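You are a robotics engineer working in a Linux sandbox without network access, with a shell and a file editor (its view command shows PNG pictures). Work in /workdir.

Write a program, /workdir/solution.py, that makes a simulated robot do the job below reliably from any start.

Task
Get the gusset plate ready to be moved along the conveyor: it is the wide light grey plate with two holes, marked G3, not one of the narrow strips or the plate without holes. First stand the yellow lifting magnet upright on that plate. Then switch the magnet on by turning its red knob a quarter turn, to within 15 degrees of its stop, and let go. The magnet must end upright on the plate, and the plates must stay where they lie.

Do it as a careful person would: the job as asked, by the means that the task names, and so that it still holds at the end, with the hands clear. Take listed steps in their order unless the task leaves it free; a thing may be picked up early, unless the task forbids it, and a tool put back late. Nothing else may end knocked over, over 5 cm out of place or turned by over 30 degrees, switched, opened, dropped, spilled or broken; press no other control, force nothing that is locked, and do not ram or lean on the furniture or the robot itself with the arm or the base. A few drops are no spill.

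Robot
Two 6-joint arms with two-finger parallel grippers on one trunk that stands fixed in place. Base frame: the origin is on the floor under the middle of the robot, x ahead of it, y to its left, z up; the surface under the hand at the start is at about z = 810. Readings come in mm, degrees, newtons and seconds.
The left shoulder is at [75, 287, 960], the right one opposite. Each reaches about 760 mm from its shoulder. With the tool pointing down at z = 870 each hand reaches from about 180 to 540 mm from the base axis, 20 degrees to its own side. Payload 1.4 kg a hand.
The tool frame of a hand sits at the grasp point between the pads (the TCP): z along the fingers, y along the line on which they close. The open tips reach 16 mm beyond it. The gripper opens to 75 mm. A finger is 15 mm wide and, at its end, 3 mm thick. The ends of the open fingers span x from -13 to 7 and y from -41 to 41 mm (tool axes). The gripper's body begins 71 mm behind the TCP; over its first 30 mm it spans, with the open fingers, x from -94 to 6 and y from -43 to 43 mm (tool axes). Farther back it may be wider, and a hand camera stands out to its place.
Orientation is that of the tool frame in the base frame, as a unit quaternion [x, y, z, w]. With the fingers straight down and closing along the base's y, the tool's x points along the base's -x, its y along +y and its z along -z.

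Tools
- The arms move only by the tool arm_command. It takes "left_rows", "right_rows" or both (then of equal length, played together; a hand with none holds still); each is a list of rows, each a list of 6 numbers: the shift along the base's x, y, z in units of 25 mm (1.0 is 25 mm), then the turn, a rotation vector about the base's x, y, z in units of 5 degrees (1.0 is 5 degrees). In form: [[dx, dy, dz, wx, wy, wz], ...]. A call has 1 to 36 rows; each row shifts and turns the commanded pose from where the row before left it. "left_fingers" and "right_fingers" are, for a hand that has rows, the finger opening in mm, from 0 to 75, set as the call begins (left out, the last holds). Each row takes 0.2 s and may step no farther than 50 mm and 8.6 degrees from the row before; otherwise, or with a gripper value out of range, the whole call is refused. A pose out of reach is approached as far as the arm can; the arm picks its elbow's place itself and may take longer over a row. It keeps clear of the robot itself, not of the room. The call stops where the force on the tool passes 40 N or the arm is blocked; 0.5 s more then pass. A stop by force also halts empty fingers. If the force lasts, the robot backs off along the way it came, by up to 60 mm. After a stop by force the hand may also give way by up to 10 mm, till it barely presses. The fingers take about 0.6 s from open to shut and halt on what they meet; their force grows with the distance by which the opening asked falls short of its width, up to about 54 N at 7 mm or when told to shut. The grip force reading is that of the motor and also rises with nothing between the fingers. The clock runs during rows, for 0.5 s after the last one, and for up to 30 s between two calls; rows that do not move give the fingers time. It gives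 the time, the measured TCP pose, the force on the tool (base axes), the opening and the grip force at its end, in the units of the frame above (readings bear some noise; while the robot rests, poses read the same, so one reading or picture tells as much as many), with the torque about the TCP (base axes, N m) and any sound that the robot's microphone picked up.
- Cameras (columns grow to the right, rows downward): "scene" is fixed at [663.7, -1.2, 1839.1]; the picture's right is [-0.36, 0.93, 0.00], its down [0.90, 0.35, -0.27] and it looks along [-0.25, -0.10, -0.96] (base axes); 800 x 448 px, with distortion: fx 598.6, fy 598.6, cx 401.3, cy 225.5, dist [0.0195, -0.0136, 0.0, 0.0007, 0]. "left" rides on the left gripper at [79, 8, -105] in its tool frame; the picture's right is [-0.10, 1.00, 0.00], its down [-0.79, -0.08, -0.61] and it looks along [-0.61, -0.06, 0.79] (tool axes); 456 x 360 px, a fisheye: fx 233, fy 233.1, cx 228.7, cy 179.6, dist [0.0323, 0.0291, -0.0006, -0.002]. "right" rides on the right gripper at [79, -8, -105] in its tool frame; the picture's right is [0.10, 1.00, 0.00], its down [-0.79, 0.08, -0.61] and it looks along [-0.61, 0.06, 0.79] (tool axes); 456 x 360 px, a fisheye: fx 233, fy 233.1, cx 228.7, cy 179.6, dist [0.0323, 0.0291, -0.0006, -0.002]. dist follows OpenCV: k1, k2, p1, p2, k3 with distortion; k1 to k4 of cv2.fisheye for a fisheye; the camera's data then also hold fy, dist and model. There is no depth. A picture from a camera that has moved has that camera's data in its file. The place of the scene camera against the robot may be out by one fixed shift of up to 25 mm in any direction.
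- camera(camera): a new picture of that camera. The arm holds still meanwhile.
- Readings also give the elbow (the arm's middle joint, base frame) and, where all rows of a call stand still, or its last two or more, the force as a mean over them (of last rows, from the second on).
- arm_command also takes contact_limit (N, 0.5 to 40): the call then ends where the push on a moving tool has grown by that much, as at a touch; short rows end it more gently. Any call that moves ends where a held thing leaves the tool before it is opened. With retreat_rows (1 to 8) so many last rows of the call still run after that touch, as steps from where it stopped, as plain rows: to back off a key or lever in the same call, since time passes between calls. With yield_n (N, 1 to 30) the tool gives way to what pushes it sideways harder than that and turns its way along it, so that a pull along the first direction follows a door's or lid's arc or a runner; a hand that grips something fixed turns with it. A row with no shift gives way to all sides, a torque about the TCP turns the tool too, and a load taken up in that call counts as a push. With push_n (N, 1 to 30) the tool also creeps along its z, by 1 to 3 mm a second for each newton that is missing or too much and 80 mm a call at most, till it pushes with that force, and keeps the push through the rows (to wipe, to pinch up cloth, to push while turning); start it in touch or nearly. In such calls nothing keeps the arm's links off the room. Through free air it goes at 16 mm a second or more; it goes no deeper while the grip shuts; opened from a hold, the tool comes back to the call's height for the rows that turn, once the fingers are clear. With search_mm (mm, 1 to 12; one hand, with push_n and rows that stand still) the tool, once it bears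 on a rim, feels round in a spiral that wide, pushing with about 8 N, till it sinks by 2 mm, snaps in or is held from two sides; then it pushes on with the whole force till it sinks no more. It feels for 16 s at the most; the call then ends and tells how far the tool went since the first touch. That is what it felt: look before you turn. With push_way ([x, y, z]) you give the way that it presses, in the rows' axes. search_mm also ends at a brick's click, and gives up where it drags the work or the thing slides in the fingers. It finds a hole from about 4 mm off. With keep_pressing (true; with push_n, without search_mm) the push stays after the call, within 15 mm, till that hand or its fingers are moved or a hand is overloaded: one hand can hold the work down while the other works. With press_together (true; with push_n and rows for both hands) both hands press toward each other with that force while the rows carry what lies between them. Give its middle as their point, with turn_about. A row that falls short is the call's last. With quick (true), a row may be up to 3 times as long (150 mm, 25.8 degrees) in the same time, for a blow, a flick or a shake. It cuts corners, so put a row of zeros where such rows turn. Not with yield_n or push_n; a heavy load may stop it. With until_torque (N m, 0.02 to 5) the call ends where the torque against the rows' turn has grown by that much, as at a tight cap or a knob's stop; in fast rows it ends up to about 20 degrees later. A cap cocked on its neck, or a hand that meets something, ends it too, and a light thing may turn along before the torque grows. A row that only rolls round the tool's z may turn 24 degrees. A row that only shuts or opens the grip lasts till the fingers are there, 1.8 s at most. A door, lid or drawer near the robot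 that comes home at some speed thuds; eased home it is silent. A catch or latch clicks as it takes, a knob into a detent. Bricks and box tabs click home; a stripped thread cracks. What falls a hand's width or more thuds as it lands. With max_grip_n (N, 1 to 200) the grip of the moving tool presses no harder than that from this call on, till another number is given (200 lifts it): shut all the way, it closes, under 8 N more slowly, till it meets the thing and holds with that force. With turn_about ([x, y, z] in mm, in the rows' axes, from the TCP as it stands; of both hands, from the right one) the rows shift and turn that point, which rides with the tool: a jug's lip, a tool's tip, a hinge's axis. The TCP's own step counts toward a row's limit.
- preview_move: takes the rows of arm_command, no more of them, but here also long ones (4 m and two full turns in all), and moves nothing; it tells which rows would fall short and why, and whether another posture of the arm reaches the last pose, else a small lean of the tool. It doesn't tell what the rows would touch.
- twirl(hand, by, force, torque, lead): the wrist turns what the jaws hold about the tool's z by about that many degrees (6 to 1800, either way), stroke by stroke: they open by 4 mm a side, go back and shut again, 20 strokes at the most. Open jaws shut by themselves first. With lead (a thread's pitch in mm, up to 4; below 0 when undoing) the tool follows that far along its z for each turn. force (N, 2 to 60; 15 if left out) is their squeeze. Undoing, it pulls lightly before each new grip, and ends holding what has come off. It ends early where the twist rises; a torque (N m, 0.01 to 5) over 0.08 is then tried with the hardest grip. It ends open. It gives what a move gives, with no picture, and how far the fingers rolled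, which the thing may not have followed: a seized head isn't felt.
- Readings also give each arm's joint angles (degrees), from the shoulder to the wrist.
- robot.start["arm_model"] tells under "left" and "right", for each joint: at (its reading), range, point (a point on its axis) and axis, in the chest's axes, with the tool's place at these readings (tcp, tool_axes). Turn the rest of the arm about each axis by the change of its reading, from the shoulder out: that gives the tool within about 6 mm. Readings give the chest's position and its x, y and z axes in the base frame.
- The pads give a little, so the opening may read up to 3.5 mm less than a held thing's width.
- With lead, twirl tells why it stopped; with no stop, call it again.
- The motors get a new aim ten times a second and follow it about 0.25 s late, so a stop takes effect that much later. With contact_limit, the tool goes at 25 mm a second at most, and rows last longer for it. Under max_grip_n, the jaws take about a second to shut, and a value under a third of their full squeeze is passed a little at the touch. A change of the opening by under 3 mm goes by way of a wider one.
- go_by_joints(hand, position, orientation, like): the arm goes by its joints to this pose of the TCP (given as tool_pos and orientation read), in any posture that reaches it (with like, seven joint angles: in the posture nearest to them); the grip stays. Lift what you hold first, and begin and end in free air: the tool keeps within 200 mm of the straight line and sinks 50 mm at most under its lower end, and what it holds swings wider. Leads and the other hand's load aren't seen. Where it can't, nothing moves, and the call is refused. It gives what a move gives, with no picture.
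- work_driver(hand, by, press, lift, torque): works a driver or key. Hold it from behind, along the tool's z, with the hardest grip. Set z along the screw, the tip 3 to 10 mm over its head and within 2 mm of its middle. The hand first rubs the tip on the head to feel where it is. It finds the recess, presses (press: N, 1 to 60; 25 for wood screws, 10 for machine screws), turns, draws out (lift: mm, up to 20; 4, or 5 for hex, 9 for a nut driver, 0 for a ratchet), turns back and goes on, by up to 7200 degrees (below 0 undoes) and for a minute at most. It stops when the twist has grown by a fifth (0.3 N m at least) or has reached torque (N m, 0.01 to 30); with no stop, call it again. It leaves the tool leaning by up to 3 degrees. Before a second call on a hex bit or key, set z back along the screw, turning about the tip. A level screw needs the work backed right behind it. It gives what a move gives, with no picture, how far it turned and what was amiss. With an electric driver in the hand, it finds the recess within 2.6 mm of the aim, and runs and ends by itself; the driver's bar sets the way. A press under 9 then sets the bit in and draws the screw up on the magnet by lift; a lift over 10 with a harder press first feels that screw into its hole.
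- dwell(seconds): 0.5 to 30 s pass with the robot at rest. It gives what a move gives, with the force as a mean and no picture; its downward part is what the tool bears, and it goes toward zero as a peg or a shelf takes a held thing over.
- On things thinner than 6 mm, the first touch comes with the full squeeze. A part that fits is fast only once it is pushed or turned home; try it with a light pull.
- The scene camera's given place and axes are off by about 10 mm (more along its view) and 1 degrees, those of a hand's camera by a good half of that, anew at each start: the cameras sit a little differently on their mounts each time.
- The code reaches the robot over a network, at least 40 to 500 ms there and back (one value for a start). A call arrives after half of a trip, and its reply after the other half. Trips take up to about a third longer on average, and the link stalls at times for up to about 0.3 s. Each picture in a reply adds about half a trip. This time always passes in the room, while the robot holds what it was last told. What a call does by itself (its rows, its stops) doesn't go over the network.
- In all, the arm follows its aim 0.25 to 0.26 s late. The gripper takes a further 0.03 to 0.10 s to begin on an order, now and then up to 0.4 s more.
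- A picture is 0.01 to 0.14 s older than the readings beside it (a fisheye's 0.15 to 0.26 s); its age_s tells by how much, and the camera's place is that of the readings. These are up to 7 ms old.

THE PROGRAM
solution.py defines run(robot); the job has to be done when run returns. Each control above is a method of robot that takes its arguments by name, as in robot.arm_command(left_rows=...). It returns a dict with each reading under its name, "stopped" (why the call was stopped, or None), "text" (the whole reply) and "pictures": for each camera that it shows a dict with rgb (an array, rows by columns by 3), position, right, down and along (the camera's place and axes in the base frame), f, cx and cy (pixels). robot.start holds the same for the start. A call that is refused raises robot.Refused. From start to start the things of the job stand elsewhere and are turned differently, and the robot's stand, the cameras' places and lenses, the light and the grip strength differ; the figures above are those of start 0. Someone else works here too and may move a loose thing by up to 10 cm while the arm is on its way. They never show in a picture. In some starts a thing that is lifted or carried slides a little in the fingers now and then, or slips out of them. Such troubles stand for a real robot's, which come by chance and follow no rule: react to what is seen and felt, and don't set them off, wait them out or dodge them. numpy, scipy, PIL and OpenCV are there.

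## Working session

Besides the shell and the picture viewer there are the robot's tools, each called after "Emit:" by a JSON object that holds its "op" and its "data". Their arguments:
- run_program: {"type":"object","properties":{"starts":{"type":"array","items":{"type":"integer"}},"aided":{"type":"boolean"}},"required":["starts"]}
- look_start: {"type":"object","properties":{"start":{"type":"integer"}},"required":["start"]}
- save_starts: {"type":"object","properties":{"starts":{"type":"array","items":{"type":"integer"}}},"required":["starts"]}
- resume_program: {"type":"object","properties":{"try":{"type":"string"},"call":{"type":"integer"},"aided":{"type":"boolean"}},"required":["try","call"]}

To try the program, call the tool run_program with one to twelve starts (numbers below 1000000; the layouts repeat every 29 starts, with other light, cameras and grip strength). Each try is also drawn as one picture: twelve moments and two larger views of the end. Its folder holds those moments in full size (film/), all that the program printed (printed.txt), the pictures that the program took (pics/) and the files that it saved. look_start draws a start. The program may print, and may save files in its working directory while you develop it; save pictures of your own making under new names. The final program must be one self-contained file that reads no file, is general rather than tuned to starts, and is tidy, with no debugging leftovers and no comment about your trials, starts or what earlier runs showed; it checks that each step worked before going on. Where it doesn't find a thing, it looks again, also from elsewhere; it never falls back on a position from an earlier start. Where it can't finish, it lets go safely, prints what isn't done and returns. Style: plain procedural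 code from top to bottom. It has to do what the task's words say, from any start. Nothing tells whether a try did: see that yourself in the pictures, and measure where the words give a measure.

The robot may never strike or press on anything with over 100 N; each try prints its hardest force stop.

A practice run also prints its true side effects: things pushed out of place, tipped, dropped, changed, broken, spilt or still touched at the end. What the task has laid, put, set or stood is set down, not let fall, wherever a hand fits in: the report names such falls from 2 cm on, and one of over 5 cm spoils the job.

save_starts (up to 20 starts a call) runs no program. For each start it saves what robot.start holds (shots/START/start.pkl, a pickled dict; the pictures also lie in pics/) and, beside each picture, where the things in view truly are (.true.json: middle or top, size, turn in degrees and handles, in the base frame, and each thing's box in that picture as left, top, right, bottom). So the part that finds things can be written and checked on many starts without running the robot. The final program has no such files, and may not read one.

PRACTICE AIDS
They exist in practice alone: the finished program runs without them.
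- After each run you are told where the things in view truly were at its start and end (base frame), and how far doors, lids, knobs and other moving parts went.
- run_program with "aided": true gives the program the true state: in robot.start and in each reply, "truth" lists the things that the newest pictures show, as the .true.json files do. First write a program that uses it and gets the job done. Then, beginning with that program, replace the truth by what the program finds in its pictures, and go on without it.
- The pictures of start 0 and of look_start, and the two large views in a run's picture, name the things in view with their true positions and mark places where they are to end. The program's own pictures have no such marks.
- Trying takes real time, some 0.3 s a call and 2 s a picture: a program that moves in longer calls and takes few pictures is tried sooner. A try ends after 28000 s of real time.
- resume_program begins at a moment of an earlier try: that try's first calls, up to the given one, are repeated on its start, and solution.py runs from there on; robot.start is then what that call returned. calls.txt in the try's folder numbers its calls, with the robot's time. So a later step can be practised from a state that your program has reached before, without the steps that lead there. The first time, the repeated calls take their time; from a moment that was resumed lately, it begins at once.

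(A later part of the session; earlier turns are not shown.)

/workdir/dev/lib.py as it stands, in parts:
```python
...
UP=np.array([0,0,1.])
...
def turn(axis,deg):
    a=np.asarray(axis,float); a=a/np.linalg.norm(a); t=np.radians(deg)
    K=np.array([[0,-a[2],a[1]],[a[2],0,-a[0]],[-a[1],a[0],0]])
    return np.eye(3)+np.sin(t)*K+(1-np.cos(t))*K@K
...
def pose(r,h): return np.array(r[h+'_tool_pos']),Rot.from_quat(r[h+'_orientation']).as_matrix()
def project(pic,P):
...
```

```bash
cd /workdir; ls runs/004_start0 runs/004_start0/*/; cat > dev/mos.py <<'E'
import sys,glob
from PIL import Image,ImageDraw
fs=sys.argv[3:];n=int(sys.argv[2])
ims=[Image.open(f).convert('RGB') for f in fs];w,h=ims[0].size
W=Image.new('RGB',(w*n,h*((len(ims)+n-1)//n)))
for i,im in enumerate(ims):
    im.thumbnail((w,h));ImageDraw.Draw(im).text((30,5),fs[i][-25:],fill=(0,255,0));W.paste(im,(i%n*w,i//n*h))
W.save(sys.argv[1])
E
python3 dev/mos.py dev/c.png 4 runs/004_start0/pics/0[0-9][1-9]_left.png runs/004_start0/pics/0[1-9]0_left.png; python3 -c "
import pickle
L=pickle.load(open('runs/004_start0/log.pkl','rb'))
print(L[18][1]['text']);print(L[19][1]['text'],L[19][1]['taken'])"
```

```text
runs/004_start0:
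calls.txt
film
film.png
log.pkl
pics
printed.txt
solution.py

runs/004_start0/film/:
00_0s.png
01_5s.png
02_5s.png
03_10s.png
04_16s.png
05_16s.png
06_23s.png
07_23s.png
08_29s.png
09_29s.png
10_29s.png
11_30s.png

runs/004_start0/pics/:
000_left.json
000_left.png
000_right.json
000_right.png
000_scene.json
000_scene.png
002_left.json
002_left.png
005_left.json
005_left.png
007_left.json
007_left.png
009_left.json
009_left.png
012_left.json
012_left.png
014_left.json
014_left.png
017_left.json
017_left.png
019_left.json
019_left.png
022_left.json
022_left.png
024_left.json
024_left.png
026_left.json
026_left.png
028_left.json
028_left.png
030_scene.json
030_scene.png
031_right.json
031_right.png
clock: 25.2
left_tool_pos: [375.3, 34.8, 1019.8]
left_orientation: [0.129, 0.957, -0.036, 0.259]
left_force: [-1.7, 2.3, -1.6]
left_moment: [-0.03, -0.02, -0.05]
left_grip_width: 75.2
left_grasp_force: 0.1
left_joint angles: [43.0, 14.7, 0.0, 80.9, 57.0, 103.5, 24.4]
left_elbow: [124.8, 238.2, 1214.3]
left hand out of reach, approached as far as the arm can: row 3 (row 3: the arm would meet the other arm; short by 4.0 mm and 6.0 degrees)
right_tool_pos: [255.8, -96.8, 1027.0]
right_orientation: [-0.001, 1.0, -0.001, 0.002]
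right_force: [-0.2, -0.1, -0.1]
right_moment: [0.01, -0.01, 0.01]
right_grip_width: 74.8
right_grasp_force: 0.0
right_joint angles: [40.4, 10.1, 0.0, 82.8, 87.0, 90.2, 40.2]
right_elbow: [109.2, -256.4, 1219.3]
left joints allow a turn about the tool's z of: [0.0, -90.0]
chest position: [-0.1, 0.2, 960.0]
chest axes: [[1.0, 0.0, 0.0], [0.0, 1.0, 0.0], [0.0, 0.0, 1.0]]
taken Traceback (most recent call last):
  File "/workdir/dev/mos.py", line 4, in <module>
    ims=[Image.open(f).convert('RGB') for f in fs];w,h=ims[0].size
         ~~~~~~~~~~^^^
    fp = builtins.open(filename, "rb")
FileNotFoundError: [Errno 2] No such file or directory: 'runs/004_start0/pics/0[1-9]0_left.png'
```

View /workdir/dev/c.png

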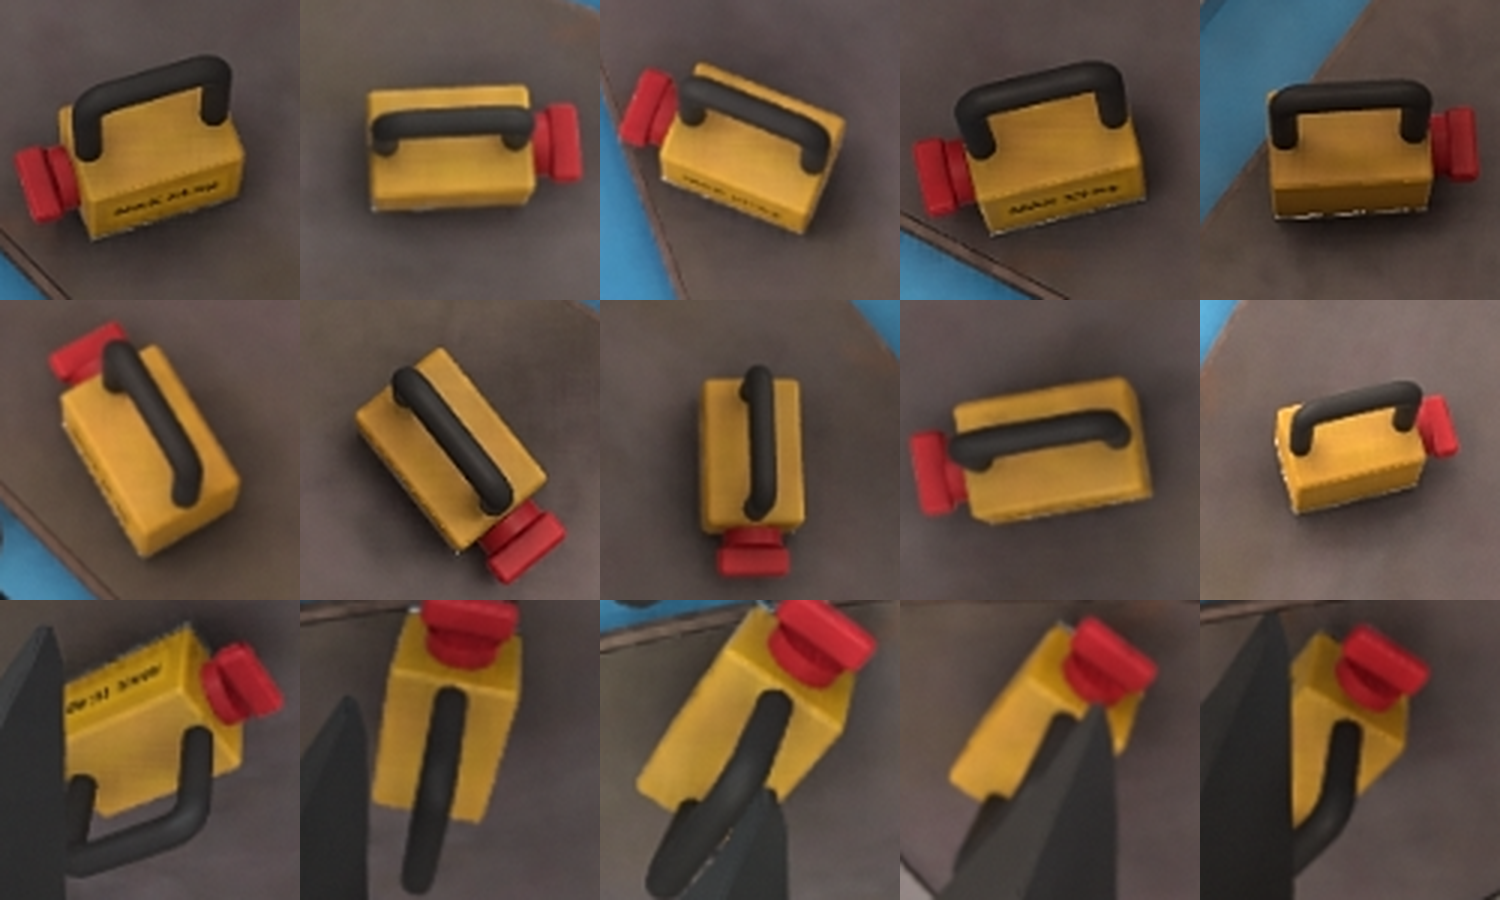

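View /workdir/runs/004_start0/film.png

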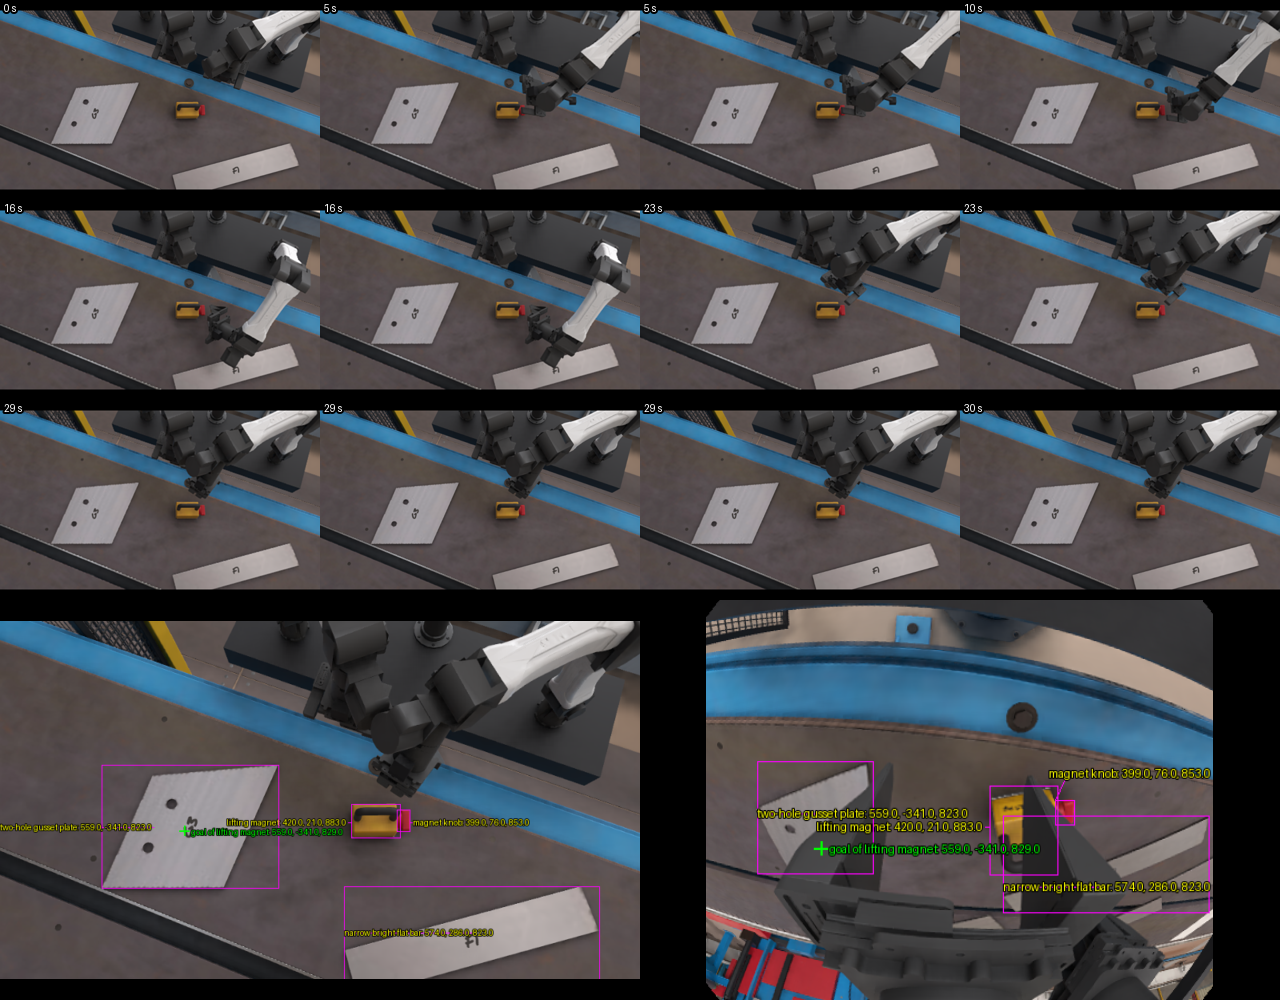

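```bash
cd /workdir; python3 dev/mos.py dev/c.png 4 $(ls runs/004_start0/pics/*_left.png | tail -n +2)
```

```text
(no output)
```

View /workdir/dev/c.png

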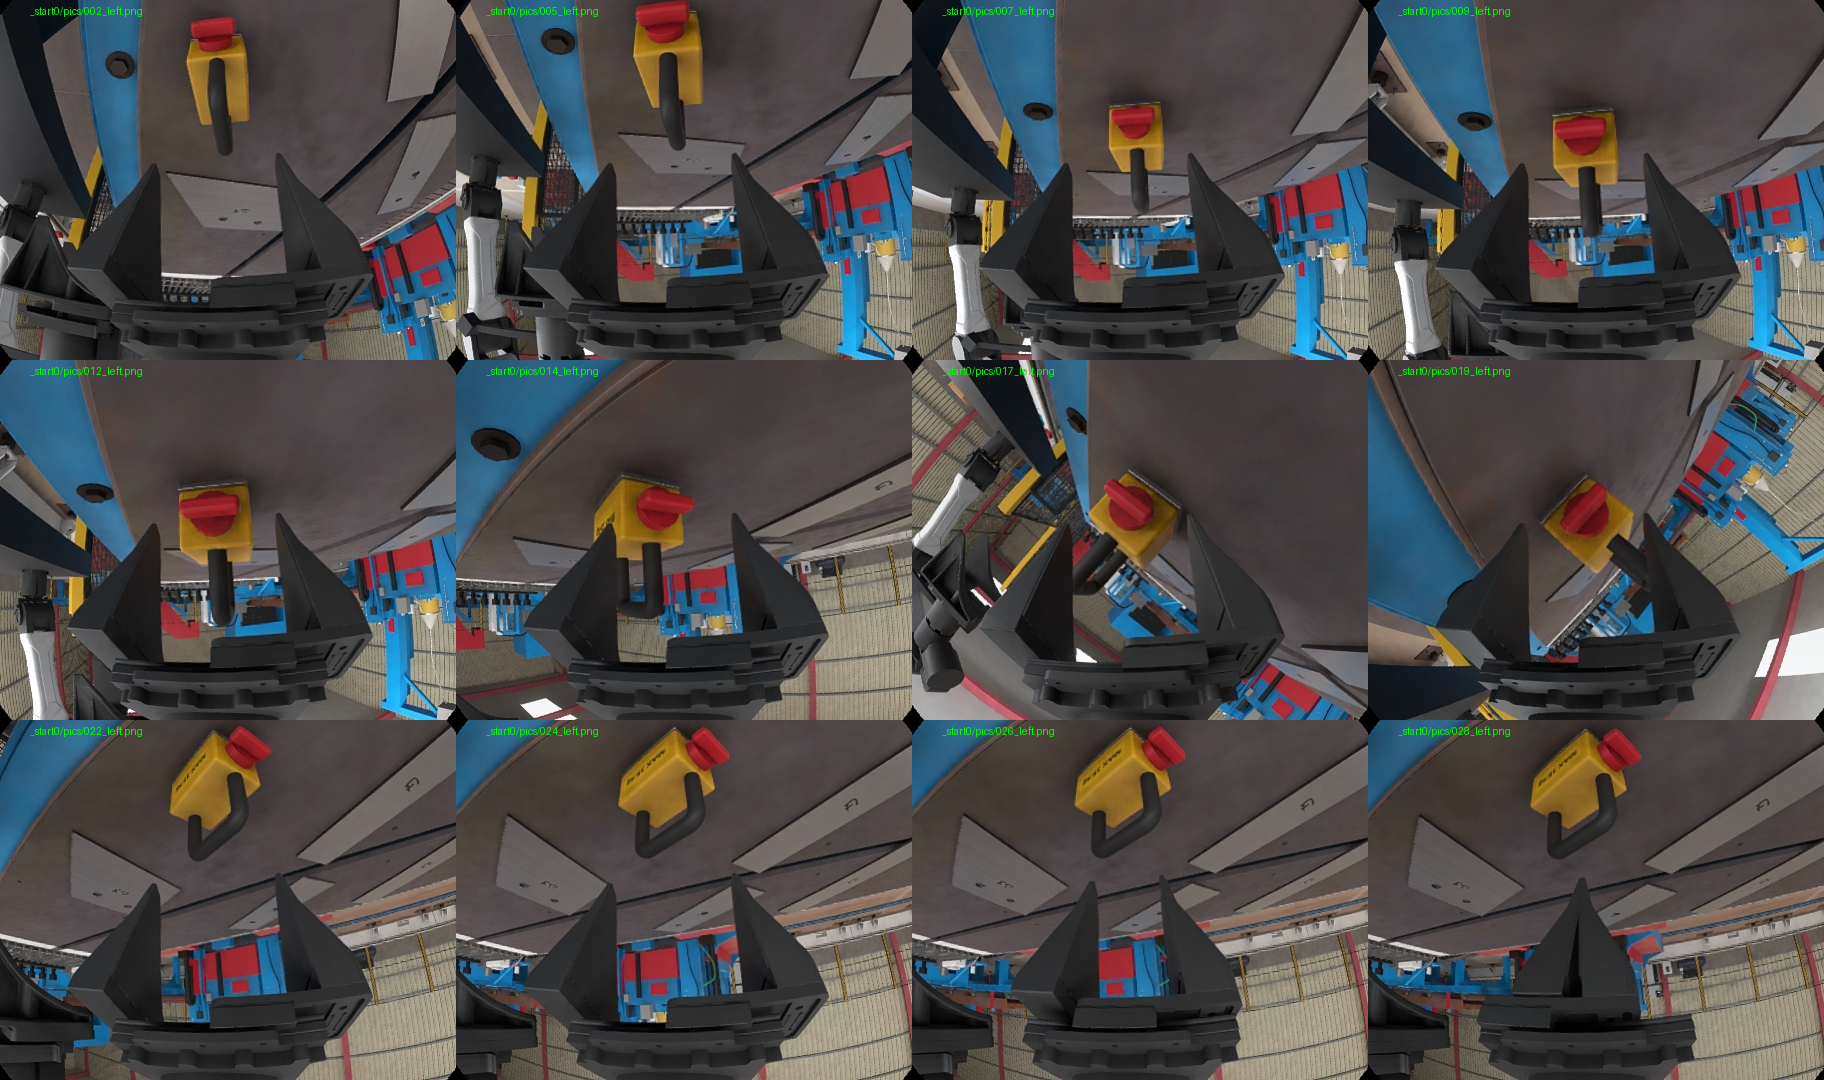

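```bash
cd /workdir; python3 -c "
from PIL import Image
import numpy as np
W=Image.new('RGB',(1680,1120))
for i,(n,x,y) in enumerate([('012',215,185),('014',190,180),('022',220,70),('002',218,82),('028',212,210),('019',215,165)]):
    im=Image.open(f'runs/004_start0/pics/{n}_left.png').crop((x-70,y-70,x+70,y+70)).resize((560,560),Image.BICUBIC).point(lambda v:min(255,v*1.4))
    W.paste(im,(i%3*560,i//3*560))
W.save('dev/c.png')
a=np.array(Image.open('runs/004_start0/pics/012_left.png'))
print(a[178,175:190]);print(a[165,228:256])
"
```

```text
[[ 91  80  70]
 [ 89  78  68]
 [ 89  78  67]
 [ 91  75  55]
 [118  92  47]
 [180 142  67]
 [174 130  38]
 [163 118  24]
 [158 113  22]
 [157 112  23]
 [159 114  26]
 [156 111  23]
 [153 108  21]
 [155 110  22]
 [156 110  23]]
[[103  22  21]
 [ 95  24  18]
 [ 91  32  17]
 [ 84  36  11]
 [ 94  53  16]
 [100  64  17]
 [103  70  16]
 [101  69  12]
 [100  68  10]
 [104  71  12]
 [110  76  14]
 [117  80  15]
 [124  85  17]
 [129  88  17]
 [131  90  16]
 [134  93  17]
 [138  97  17]
 [142 101  18]
 [149 107  22]
 [146 103  19]
 [137  95  16]
 [125  86  16]
 [116  81  27]
 [108  81  49]
 [ 95  77  66]
 [ 89  77  77]
 [ 89  78  82]
 [ 89  79  83]]
```

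View /workdir/dev/c.png

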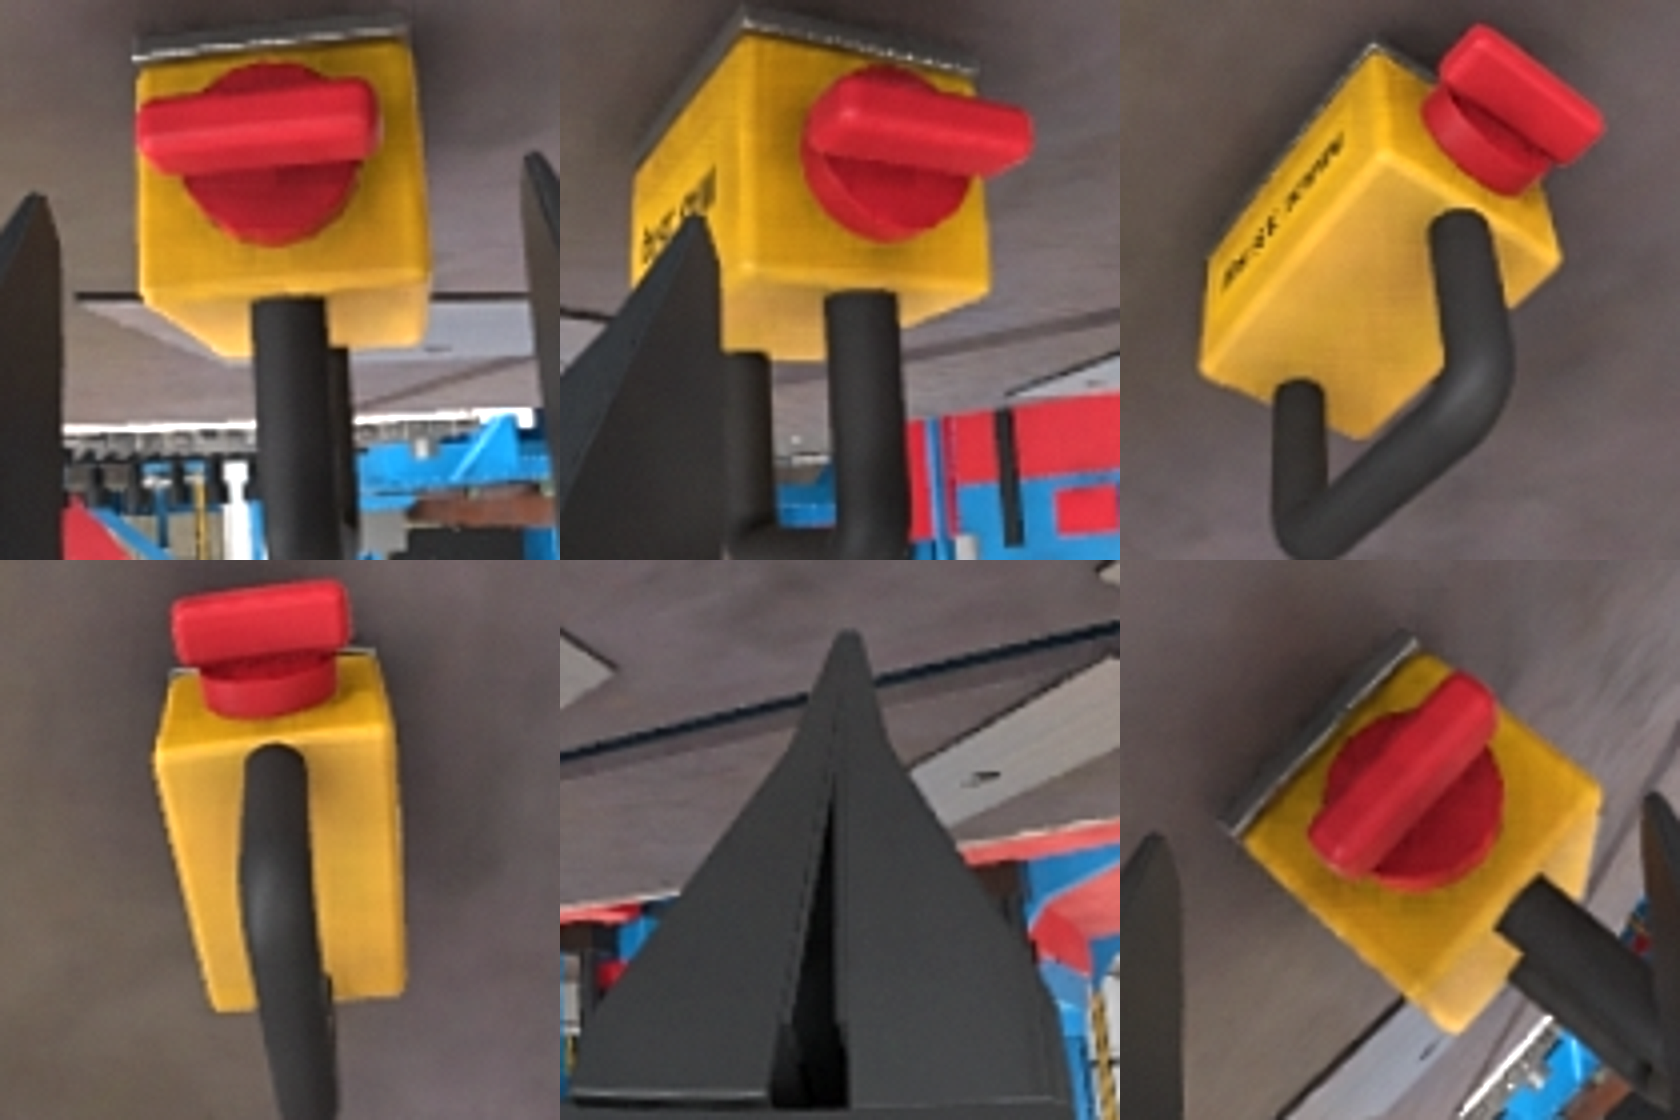

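```bash
cd /workdir; cat > dev/fit0.py <<'E'
from lib import *
import itertools
def block(lo,hi,r):
    c=(np.array(lo)+hi)/2.;h=(np.array(hi)-lo)/2.
    S=np.array(list(itertools.product((-1,1),repeat=3)))
    return np.vstack([c+S*(h-r*(1-np.eye(3)[i])) for i in range(3)])
RING=np.array([[np.cos(a),np.sin(a)] for a in np.arange(16)*np.pi/8])
G0=dict(hx=46,hy=29,z0=6,z1=64,rd=18,xd=57,xw=75,wl=21,wt=6,px=36.5,pr=7.5,kz=33,c1=1.8,c2=1.8)
def parts(g):
    body=block([-g['hx'],-g['hy'],g['z0']],[g['hx'],g['hy'],g['z1']],g['c1'])
    disc=np.array([[x,g['rd']*c,g['kz']+g['rd']*s] for x in(g['hx'],g['xd']) for c,s in RING])
    wing=block([g['xd'],-g['wl'],-g['wt']],[g['xw'],g['wl'],g['wt']],g['c2'])
    posts=[np.array([[x+g['pr']*c,g['pr']*s,z] for z in(g['z1'],112) for c,s in RING]) for x in(-g['px'],g['px'])]
    bar=np.array([[x*(1-.15*s),8*c,117+8*s] for x in(-37,37) for c,s in RING])
    return body,disc,wing,posts+[bar]
def colours(rgb):
    a=rgb.astype(np.float32)
    M=np.linalg.inv(np.array([[1,.70,.14],[1,.16,.19],[1,.93,.9]],np.float32))
    u=a@M;out=[]
    for i in(0,1):
        c=u[...,i];top=cv2.dilate(cv2.GaussianBlur(c,(0,0),.7),np.ones((5,5)))
        core=((c>.55*a[...,0])&(c>30)).astype(np.uint8)
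        out.append(np.clip((c/np.maximum(top,25)-.5)*2+.5,0,1)*cv2.dilate(core,np.ones((3,3))))
    return np.dstack(out)
class View:
    def __init__(s,pic,c,pitch=1.25,half=90):
        s.o=pic['position'];d=c-s.o;s.D=np.linalg.norm(d);z=d/s.D;x=np.cross(pic['down'],z);x/=np.linalg.norm(x);s.A=np.c_[x,np.cross(z,x),z]
        t=np.arange(-half,half,pitch);s.pitch=pitch;s.n=len(t)
        s.g=np.dstack(np.meshgrid(t,t)).astype(np.float32)
        uv=project(pic,c+s.g@s.A[:,:2].T).astype(np.float32)
        s.rgb=cv2.remap(pic['rgb'],uv,None,cv2.INTER_LINEAR)
        s.obs=cv2.remap(colours(pic['rgb']),uv,None,cv2.INTER_LINEAR)
        s.w=cv2.remap(np.ones(pic['rgb'].shape[:2],np.float32),uv,None,cv2.INTER_LINEAR)>.99
        s.G=np.vstack([s.g.reshape(-1,2).T,np.ones(s.n**2,np.float32)])
    def cover(s,P):
        q=(P-s.o)@s.A;q=(q[:,:2]/q[:,2:]*s.D).astype(np.float32)
        h=cv2.convexHull(q)[:,0];e=np.roll(h,-1,0)-h;n=np.c_[e[:,1],-e[:,0]]/(np.linalg.norm(e,axis=1)[:,None]+1e-9)
        d=(np.c_[n,-(n*h).sum(1)]@s.G).max(0)
        return np.clip(.5-d/(1.3*s.pitch),0,1).reshape(s.n,s.n)
    def draw(s,p,R,k,g):
        body,disc,wing,hs=parts(g);f=lambda P:s.cover(P@R.T+p)
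        eye=(s.o-p)@R
        B=f(body);K=np.maximum(f(disc),f(wing@turn([-1,0,0],k).T+[0,0,g['kz']]));H=np.max([f(h) for h in hs],0)
        Y=B*(1-H) if eye[2]>g['z1'] else B
        if eye[0]>g['hx']: Y=Y*(1-K)
        else: K=K*(1-B)*(1-H)
        s.H=H
        return np.dstack([Y,K])
def fit(v,p,R,k,g,blurs=(8,8,8,8,4,4,4,2,2,1,1,1,1)):
    x=np.zeros(7);c=p+R@[0,0,35]
    def at(x):
        Q=Rot.from_rotvec(x[3:6],degrees=True).as_matrix()@R
        return c+x[:3]-Q@[0,0,35],Q,k+x[6]
    def res(x,b): return cv2.GaussianBlur((v.draw(*at(x),g)-v.obs)*v.w[...,None],(0,0),b).ravel()
    W=np.diag(1/np.array([30,30,30,4,4,20,.1])**2)
    for b in blurs:
        r=res(x,b);J=np.array([(res(x+.4*e,b)-r)/.4 for e in np.eye(7)])
        x-=np.linalg.solve(J@J.T+W*2,J@r+W@x*2)
    return at(x),(r**2).sum(),x
def show(v,p,R,k,g):
    m=v.draw(p,R,k,g);im=cv2.resize(np.clip(v.rgb*1.4,0,255).astype(np.uint8),None,fx=3,fy=3,interpolation=cv2.INTER_CUBIC)
    for a,c in((m[...,0],(0,0,255)),(m[...,1],(0,255,0)),(v.H,(0,255,255))):
        cv2.drawContours(im,cv2.findContours((cv2.resize(a,None,fx=3,fy=3)>.5).astype(np.uint8),cv2.RETR_LIST,1)[0],-1,c,1)
    return im
if __name__=='__main__':
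    np.set_printoptions(precision=1,suppress=True,linewidth=160)
    L=[r for t,r in pickle.load(open('../runs/004_start0/log.pkl','rb')) if t=='cam']
    L=[L[i] for i in(0,1,2,3,4,6,7,8,9)]
    p=np.array([420,21,820.]);R=turn(UP,111);g=dict(G0)
    V=[View(r['pictures']['left'],p+[0,0,55]) for r in L];S=[]
    for v in V:
        v.w&=v.cover(block([-60,-50,-15],[95,50,80],0)@R.T+p)>0
        t=time.time();s,e,x=fit(v,p,R,0,g);S.append(s);print(e,x,time.time()-t)
    keys=[k for k in g if k not in('hx','kz')]
    for it in range(6):
        Hs=np.eye(len(keys))*.05;bs=0
        for i,v in enumerate(V):
            P,Q,k=S[i]
            def res(x):
                gg=dict(g)
                for kk,d in zip(keys,x[6:]): gg[kk]+=d
                return cv2.GaussianBlur((v.draw(P+x[:3],Rot.from_rotvec(x[3:6],degrees=True).as_matrix()@Q,0,gg)-v.obs)*v.w[...,None],(0,0),1).ravel()
            n=6+len(keys);r=res(np.zeros(n));J=np.array([(res(.2*e)-res(-.2*e))/.4 for e in np.eye(n)]).astype(float)
            Jg=J[6:]-(J[6:]@J[:6].T)@np.linalg.solve(J[:6]@J[:6].T,J[:6]);Hs=Hs+Jg@Jg.T;bs=bs+Jg@r
        for kk,d in zip(keys,np.linalg.solve(Hs,bs)): g[kk]=round(float(g[kk]-d),2)
        o=[fit(v,*s,g,(1,1,1)) for v,s in zip(V,S)];S=[a[0] for a in o];print(sum(a[1] for a in o),g)
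    for s in S: print(s[0]+s[1]@[0,0,35]-p-[0,0,35],Rot.from_matrix(s[1]@R.T).as_rotvec(degrees=True))
    ims=[show(v,*s,g) for v,s in zip(V,S)][:8]
    cv2.imwrite('c.png',np.vstack([np.hstack(ims[:4]),np.hstack(ims[4:])])[...,::-1])
E
cd dev; python3 fit0.py; cd ..; python3 -c "
from PIL import Image,ImageDraw
W=Image.new('RGB',(1600,1040))
for i in range(16):
    c=['left','right'][i//8]
    im=Image.open(f'shots/{i%8+4}/pics/000_{c}.png').crop((130,120,330,250)).resize((400,260),Image.BICUBIC).point(lambda v:min(255,v*1.6))
    W.paste(im,(i%4*400,i//4*260))
W.save('dev/d.png')"
```

```text
52.90416 [ -4.7 -13.7  -1.4  -0.9   0.2   0.5  -0. ] 0.13535380363464355
54.11879 [ -4.5 -10.5   3.2   0.8   0.1   0.3  -0. ] 0.13298606872558594
74.396835 [ -4.1 -11.    4.1   0.8  -0.    0.4  -0. ] 0.1322031021118164
77.099396 [ -5.9 -13.6   2.3   0.6  -0.1   0.4  -0. ] 0.1286308765411377
92.027084 [ -5.2 -13.    3.2   0.9  -1.2   2.   -0. ] 0.137739896774292
101.99617 [ -6.7 -14.8   7.2   1.4  -0.6  -3.8  -0. ] 0.1342177391052246
138.98311 [ -5.8 -14.3  -2.8   0.1   1.6  -0.7   0. ] 0.13072800636291504
26.074535 [  3.5 -19.7  -4.9  -2.2  -0.2  -0.4   0. ] 0.1333305835723877
24.010849 [  3.6 -20.2  -4.5  -1.9  -0.7  -0.8   0. ] 0.1312723159790039
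267.5334 {'hx': 46, 'hy': 30.21, 'z0': 5.53, 'z1': 62.31, 'rd': 18.13, 'xd': 56.82, 'xw': 74.74, 'wl': 22.01, 'wt': 5.84, 'px': 36.26, 'pr': 7.95, 'kz': 33, 'c1': 3.58, 'c2': 2.64}
225.41954 {'hx': 46, 'hy': 30.4, 'z0': 5.24, 'z1': 61.23, 'rd': 18.08, 'xd': 56.91, 'xw': 74.65, 'wl': 22.18, 'wt': 5.76, 'px': 36.21, 'pr': 7.95, 'kz': 33, 'c1': 3.74, 'c2': 2.68}
222.99927 {'hx': 46, 'hy': 30.42, 'z0': 5.2, 'z1': 61.04, 'rd': 18.09, 'xd': 56.87, 'xw': 74.65, 'wl': 22.22, 'wt': 5.73, 'px': 36.15, 'pr': 7.95, 'kz': 33, 'c1': 3.75, 'c2': 2.73}
222.5942 {'hx': 46, 'hy': 30.43, 'z0': 5.17, 'z1': 61.02, 'rd': 18.09, 'xd': 56.88, 'xw': 74.65, 'wl': 22.23, 'wt': 5.74, 'px': 36.14, 'pr': 7.95, 'kz': 33, 'c1': 3.77, 'c2': 2.74}
222.44943 {'hx': 46, 'hy': 30.43, 'z0': 5.16, 'z1': 61.02, 'rd': 18.1, 'xd': 56.88, 'xw': 74.65, 'wl': 22.23, 'wt': 5.74, 'px': 36.14, 'pr': 7.95, 'kz': 33, 'c1': 3.77, 'c2': 2.74}
222.37898 {'hx': 46, 'hy': 30.43, 'z0': 5.16, 'z1': 61.03, 'rd': 18.1, 'xd': 56.88, 'xw': 74.66, 'wl': 22.23, 'wt': 5.74, 'px': 36.14, 'pr': 7.95, 'kz': 33, 'c1': 3.77, 'c2': 2.74}
[ -4.8 -14.6  -0.7] [-2.9 -0.3  0.3]
[ -4.1 -13.7   3. ] [-2.3 -0.5 -0. ]
[ -4.1 -13.2   4.8] [-1.2 -0.6 -0.1]
[ -6.9 -14.2   3.7] [-1.3 -0.3 -0.5]
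[ -7.2 -13.6   4.8] [-1.3 -0.6 -0.2]
[ -7.2 -14.6   9.3] [-1.2 -0.  -4. ]
[ -5.4 -13.5  -0.9] [-1.4 -0.  -0.2]
[  1.9 -18.5   0.1] [-2.8 -0.9  0.1]
[  1.9 -19.5   0.3] [-2.5 -1.1 -0.4]
```

View /workdir/dev/c.png

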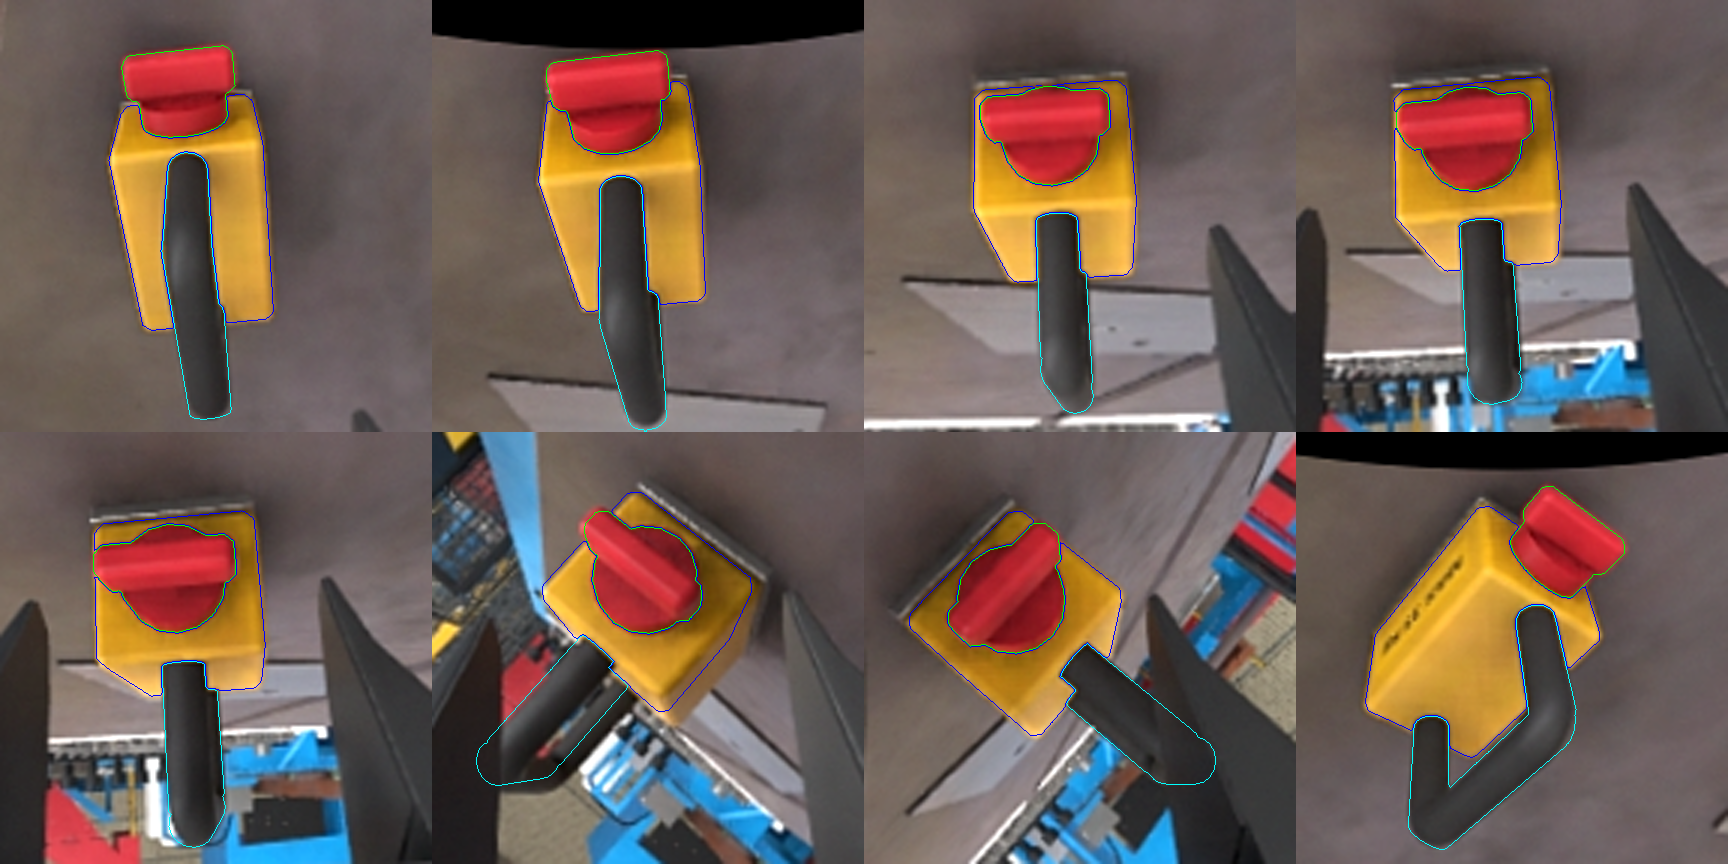

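View /workdir/dev/d.png

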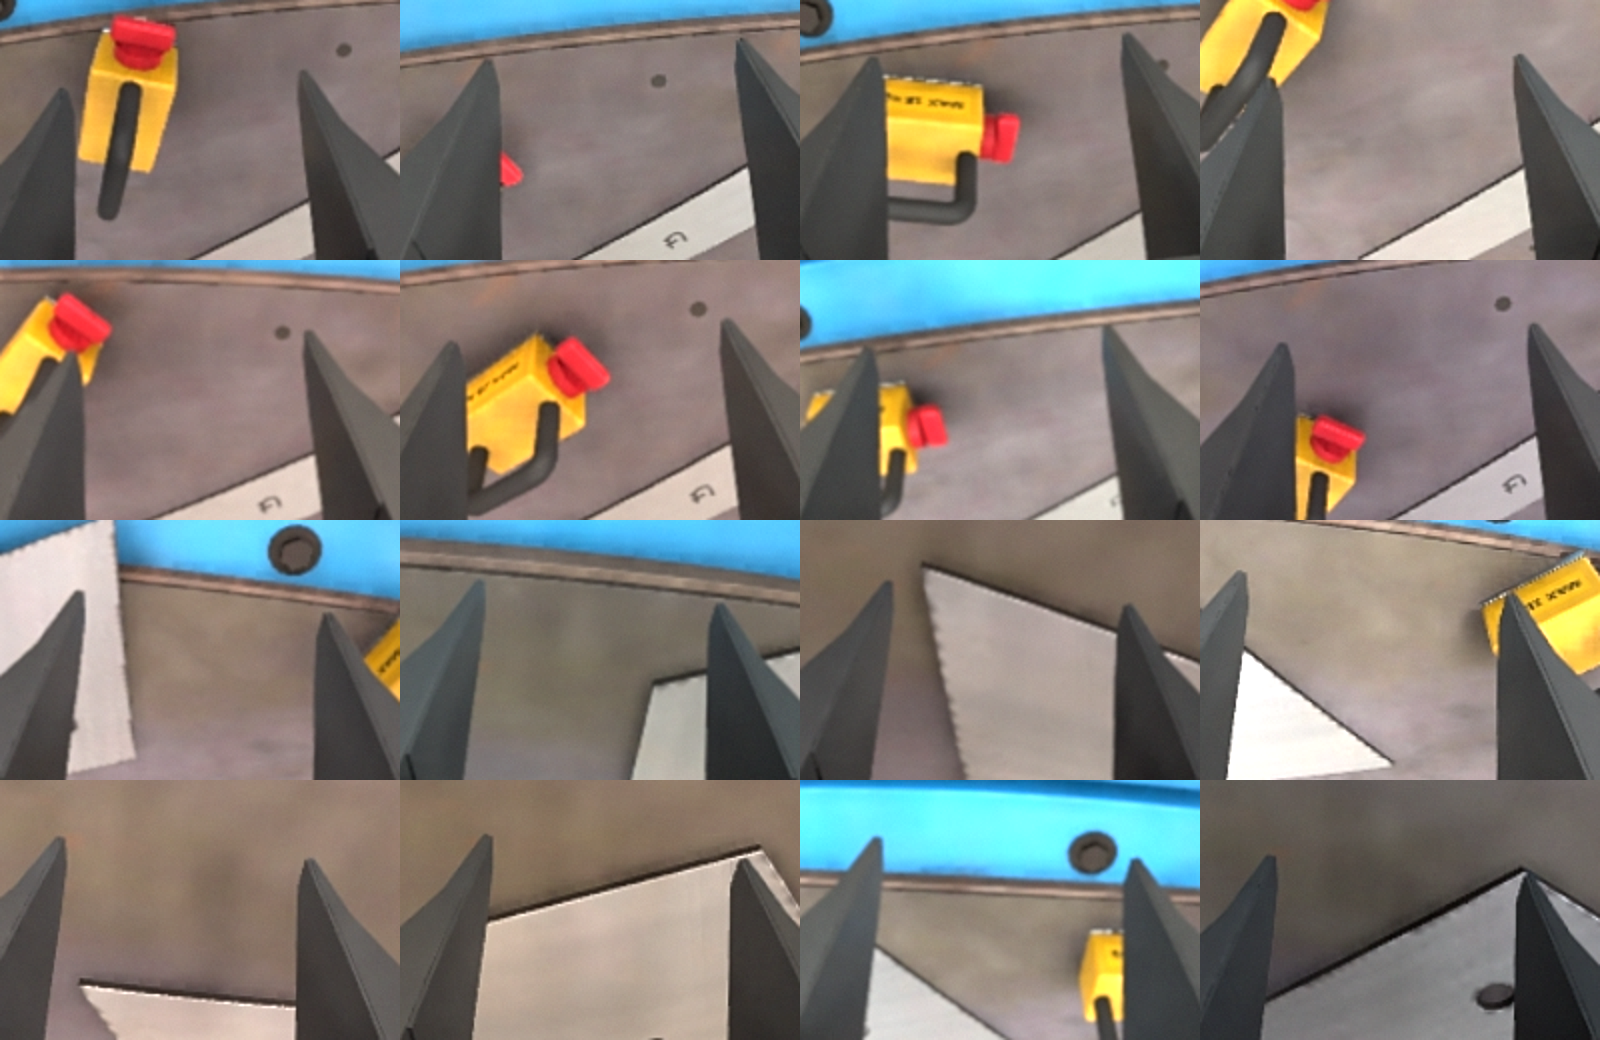

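```bash
cd /workdir/dev; cat > tips.py <<'E'
from lib import *
np.set_printoptions(precision=1,suppress=True,linewidth=160)
D=[pickle.load(open(f'../shots/{s}/start.pkl','rb')) for s in range(40)]
def gray(d,c):
    g=np.log(d['pictures'][c]['rgb'][...,0].astype(np.float32)+10)
    return g if c=='left' else g[:,::-1].copy()
PL=[np.array([[-28,38],[-8,12],[-1.5,0],[1.5,0],[5,9],[6,45]]),np.array([[2,45],[-3,9],[-1.5,0],[1.5,0],[11,14],[32,38]])]
def find(g,pl,c):
    g=cv2.GaussianBlur(g,(0,0),.8);gx=cv2.Sobel(g,-1,1,0)/8;gy=cv2.Sobel(g,-1,0,1)/8;m=np.hypot(gx,gy)+.08;gx/=m;gy/=m
    S=0;N=0
    for a,b in zip(pl,pl[1:]):
        l=np.linalg.norm(b-a);n=np.array([b[1]-a[1],a[0]-b[0]])/l
        for p in np.linspace(a,b,int(l)+1):
            S=S+n[0]*cv2.getRectSubPix(gx,(45,45),tuple(p+c))+n[1]*cv2.getRectSubPix(gy,(45,45),tuple(p+c));N+=1
    S=cv2.resize(S/N,None,fx=5,fy=5,interpolation=cv2.INTER_CUBIC);_,v,_,l=cv2.minMaxLoc(S)
    return c+(np.array(l)-112)/5,v
C=[np.array([164.,163]),np.array([284.,153])];A=[0,0];T=[];rays=[]
for c in('left','right'):
  for d in D:
    g=gray(d,c);t=[find(g,PL[i],C[i]) for i in(0,1)];T.append(np.r_[t[0][0],t[1][0],t[0][1],t[1][1]])
    pic=d['pictures'][c];P,R=pose(d,c);rr=[]
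    for i in(0,1):
        u=t[i][0];A[i]=A[i]+cv2.warpAffine(g,np.array([[8,0,400-8*u[0]],[0,8,80-8*u[1]]]),(800,640),flags=cv2.INTER_CUBIC)/80
        if c=='right':u=np.array([455-u[0],u[1]])
        n=cv2.fisheye.undistortPoints(u.reshape(1,1,2),np.array([[pic['f'],0,pic['cx']],[0,pic['fy'],pic['cy']],[0,0,1]]),pic['dist']).ravel()
        v=(n[0]*pic['right']+n[1]*pic['down']+pic['along'])@R;o=(pic['position']-P)@R
        if c=='right':v[1]*=-1;o[1]*=-1
        rr.append(np.r_[o,v/np.linalg.norm(v)])
    rays.append(rr)
T=np.array(T);print(T.mean(0),T.std(0),T.min(0),T.max(0),(T[:,2:4]-T[:,:2]).std(0),np.sort(T[:,4:].ravel())[:5]*100);rays=np.array(rays)
print(rays[:,0,:3].std(0))
for sl in(slice(0,40),slice(40,80),slice(0,80)):
  for r in rays[sl].mean(0): print(r[:3],r[:3]+r[3:]*(16-r[2])/r[5])
ims=[]
for i in(0,1):
    im=cv2.cvtColor(cv2.normalize(A[i],None,0,255,cv2.NORM_MINMAX).astype(np.uint8),cv2.COLOR_GRAY2BGR)
    cv2.polylines(im,[(PL[i]*8+[400,80]).astype(np.int32)],False,(0,0,255));ims.append(im)
cv2.imwrite('c.png',np.hstack(ims))
print([(d['pictures']['left']['cx'],d['pictures']['left']['cy']) for d in D[:6]])
E
python3 tips.py
```

```text
[164.3 160.3 290.4 149.9   0.6   0.5] [5.3 7.9 6.  8.4 0.1 0.1] [153.4 145.  274.8 130.6   0.4   0.3] [173.6 179.6 303.4 175.4   0.8   0.7] [5.1 5.7] [33.  35.5 36.5 37.8 39. ]
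[0.8 0.7 0.4]
[  79.     7.7 -103.8] [  6.2 -39.2  16. ]
[  79.     7.7 -103.8] [ 5.4 38.8 16. ]
[  79.2    7.8 -104.6] [  4.9 -39.5  16. ]
[  79.2    7.8 -104.6] [ 5.6 39.1 16. ]
[  79.1    7.7 -104.2] [  5.6 -39.4  16. ]
[  79.1    7.7 -104.2] [ 5.5 39.  16. ]
[(228.7, 179.6), (228.7, 179.6), (228.7, 179.6), (228.7, 179.6), (228.7, 179.6), (228.7, 179.6)]
```

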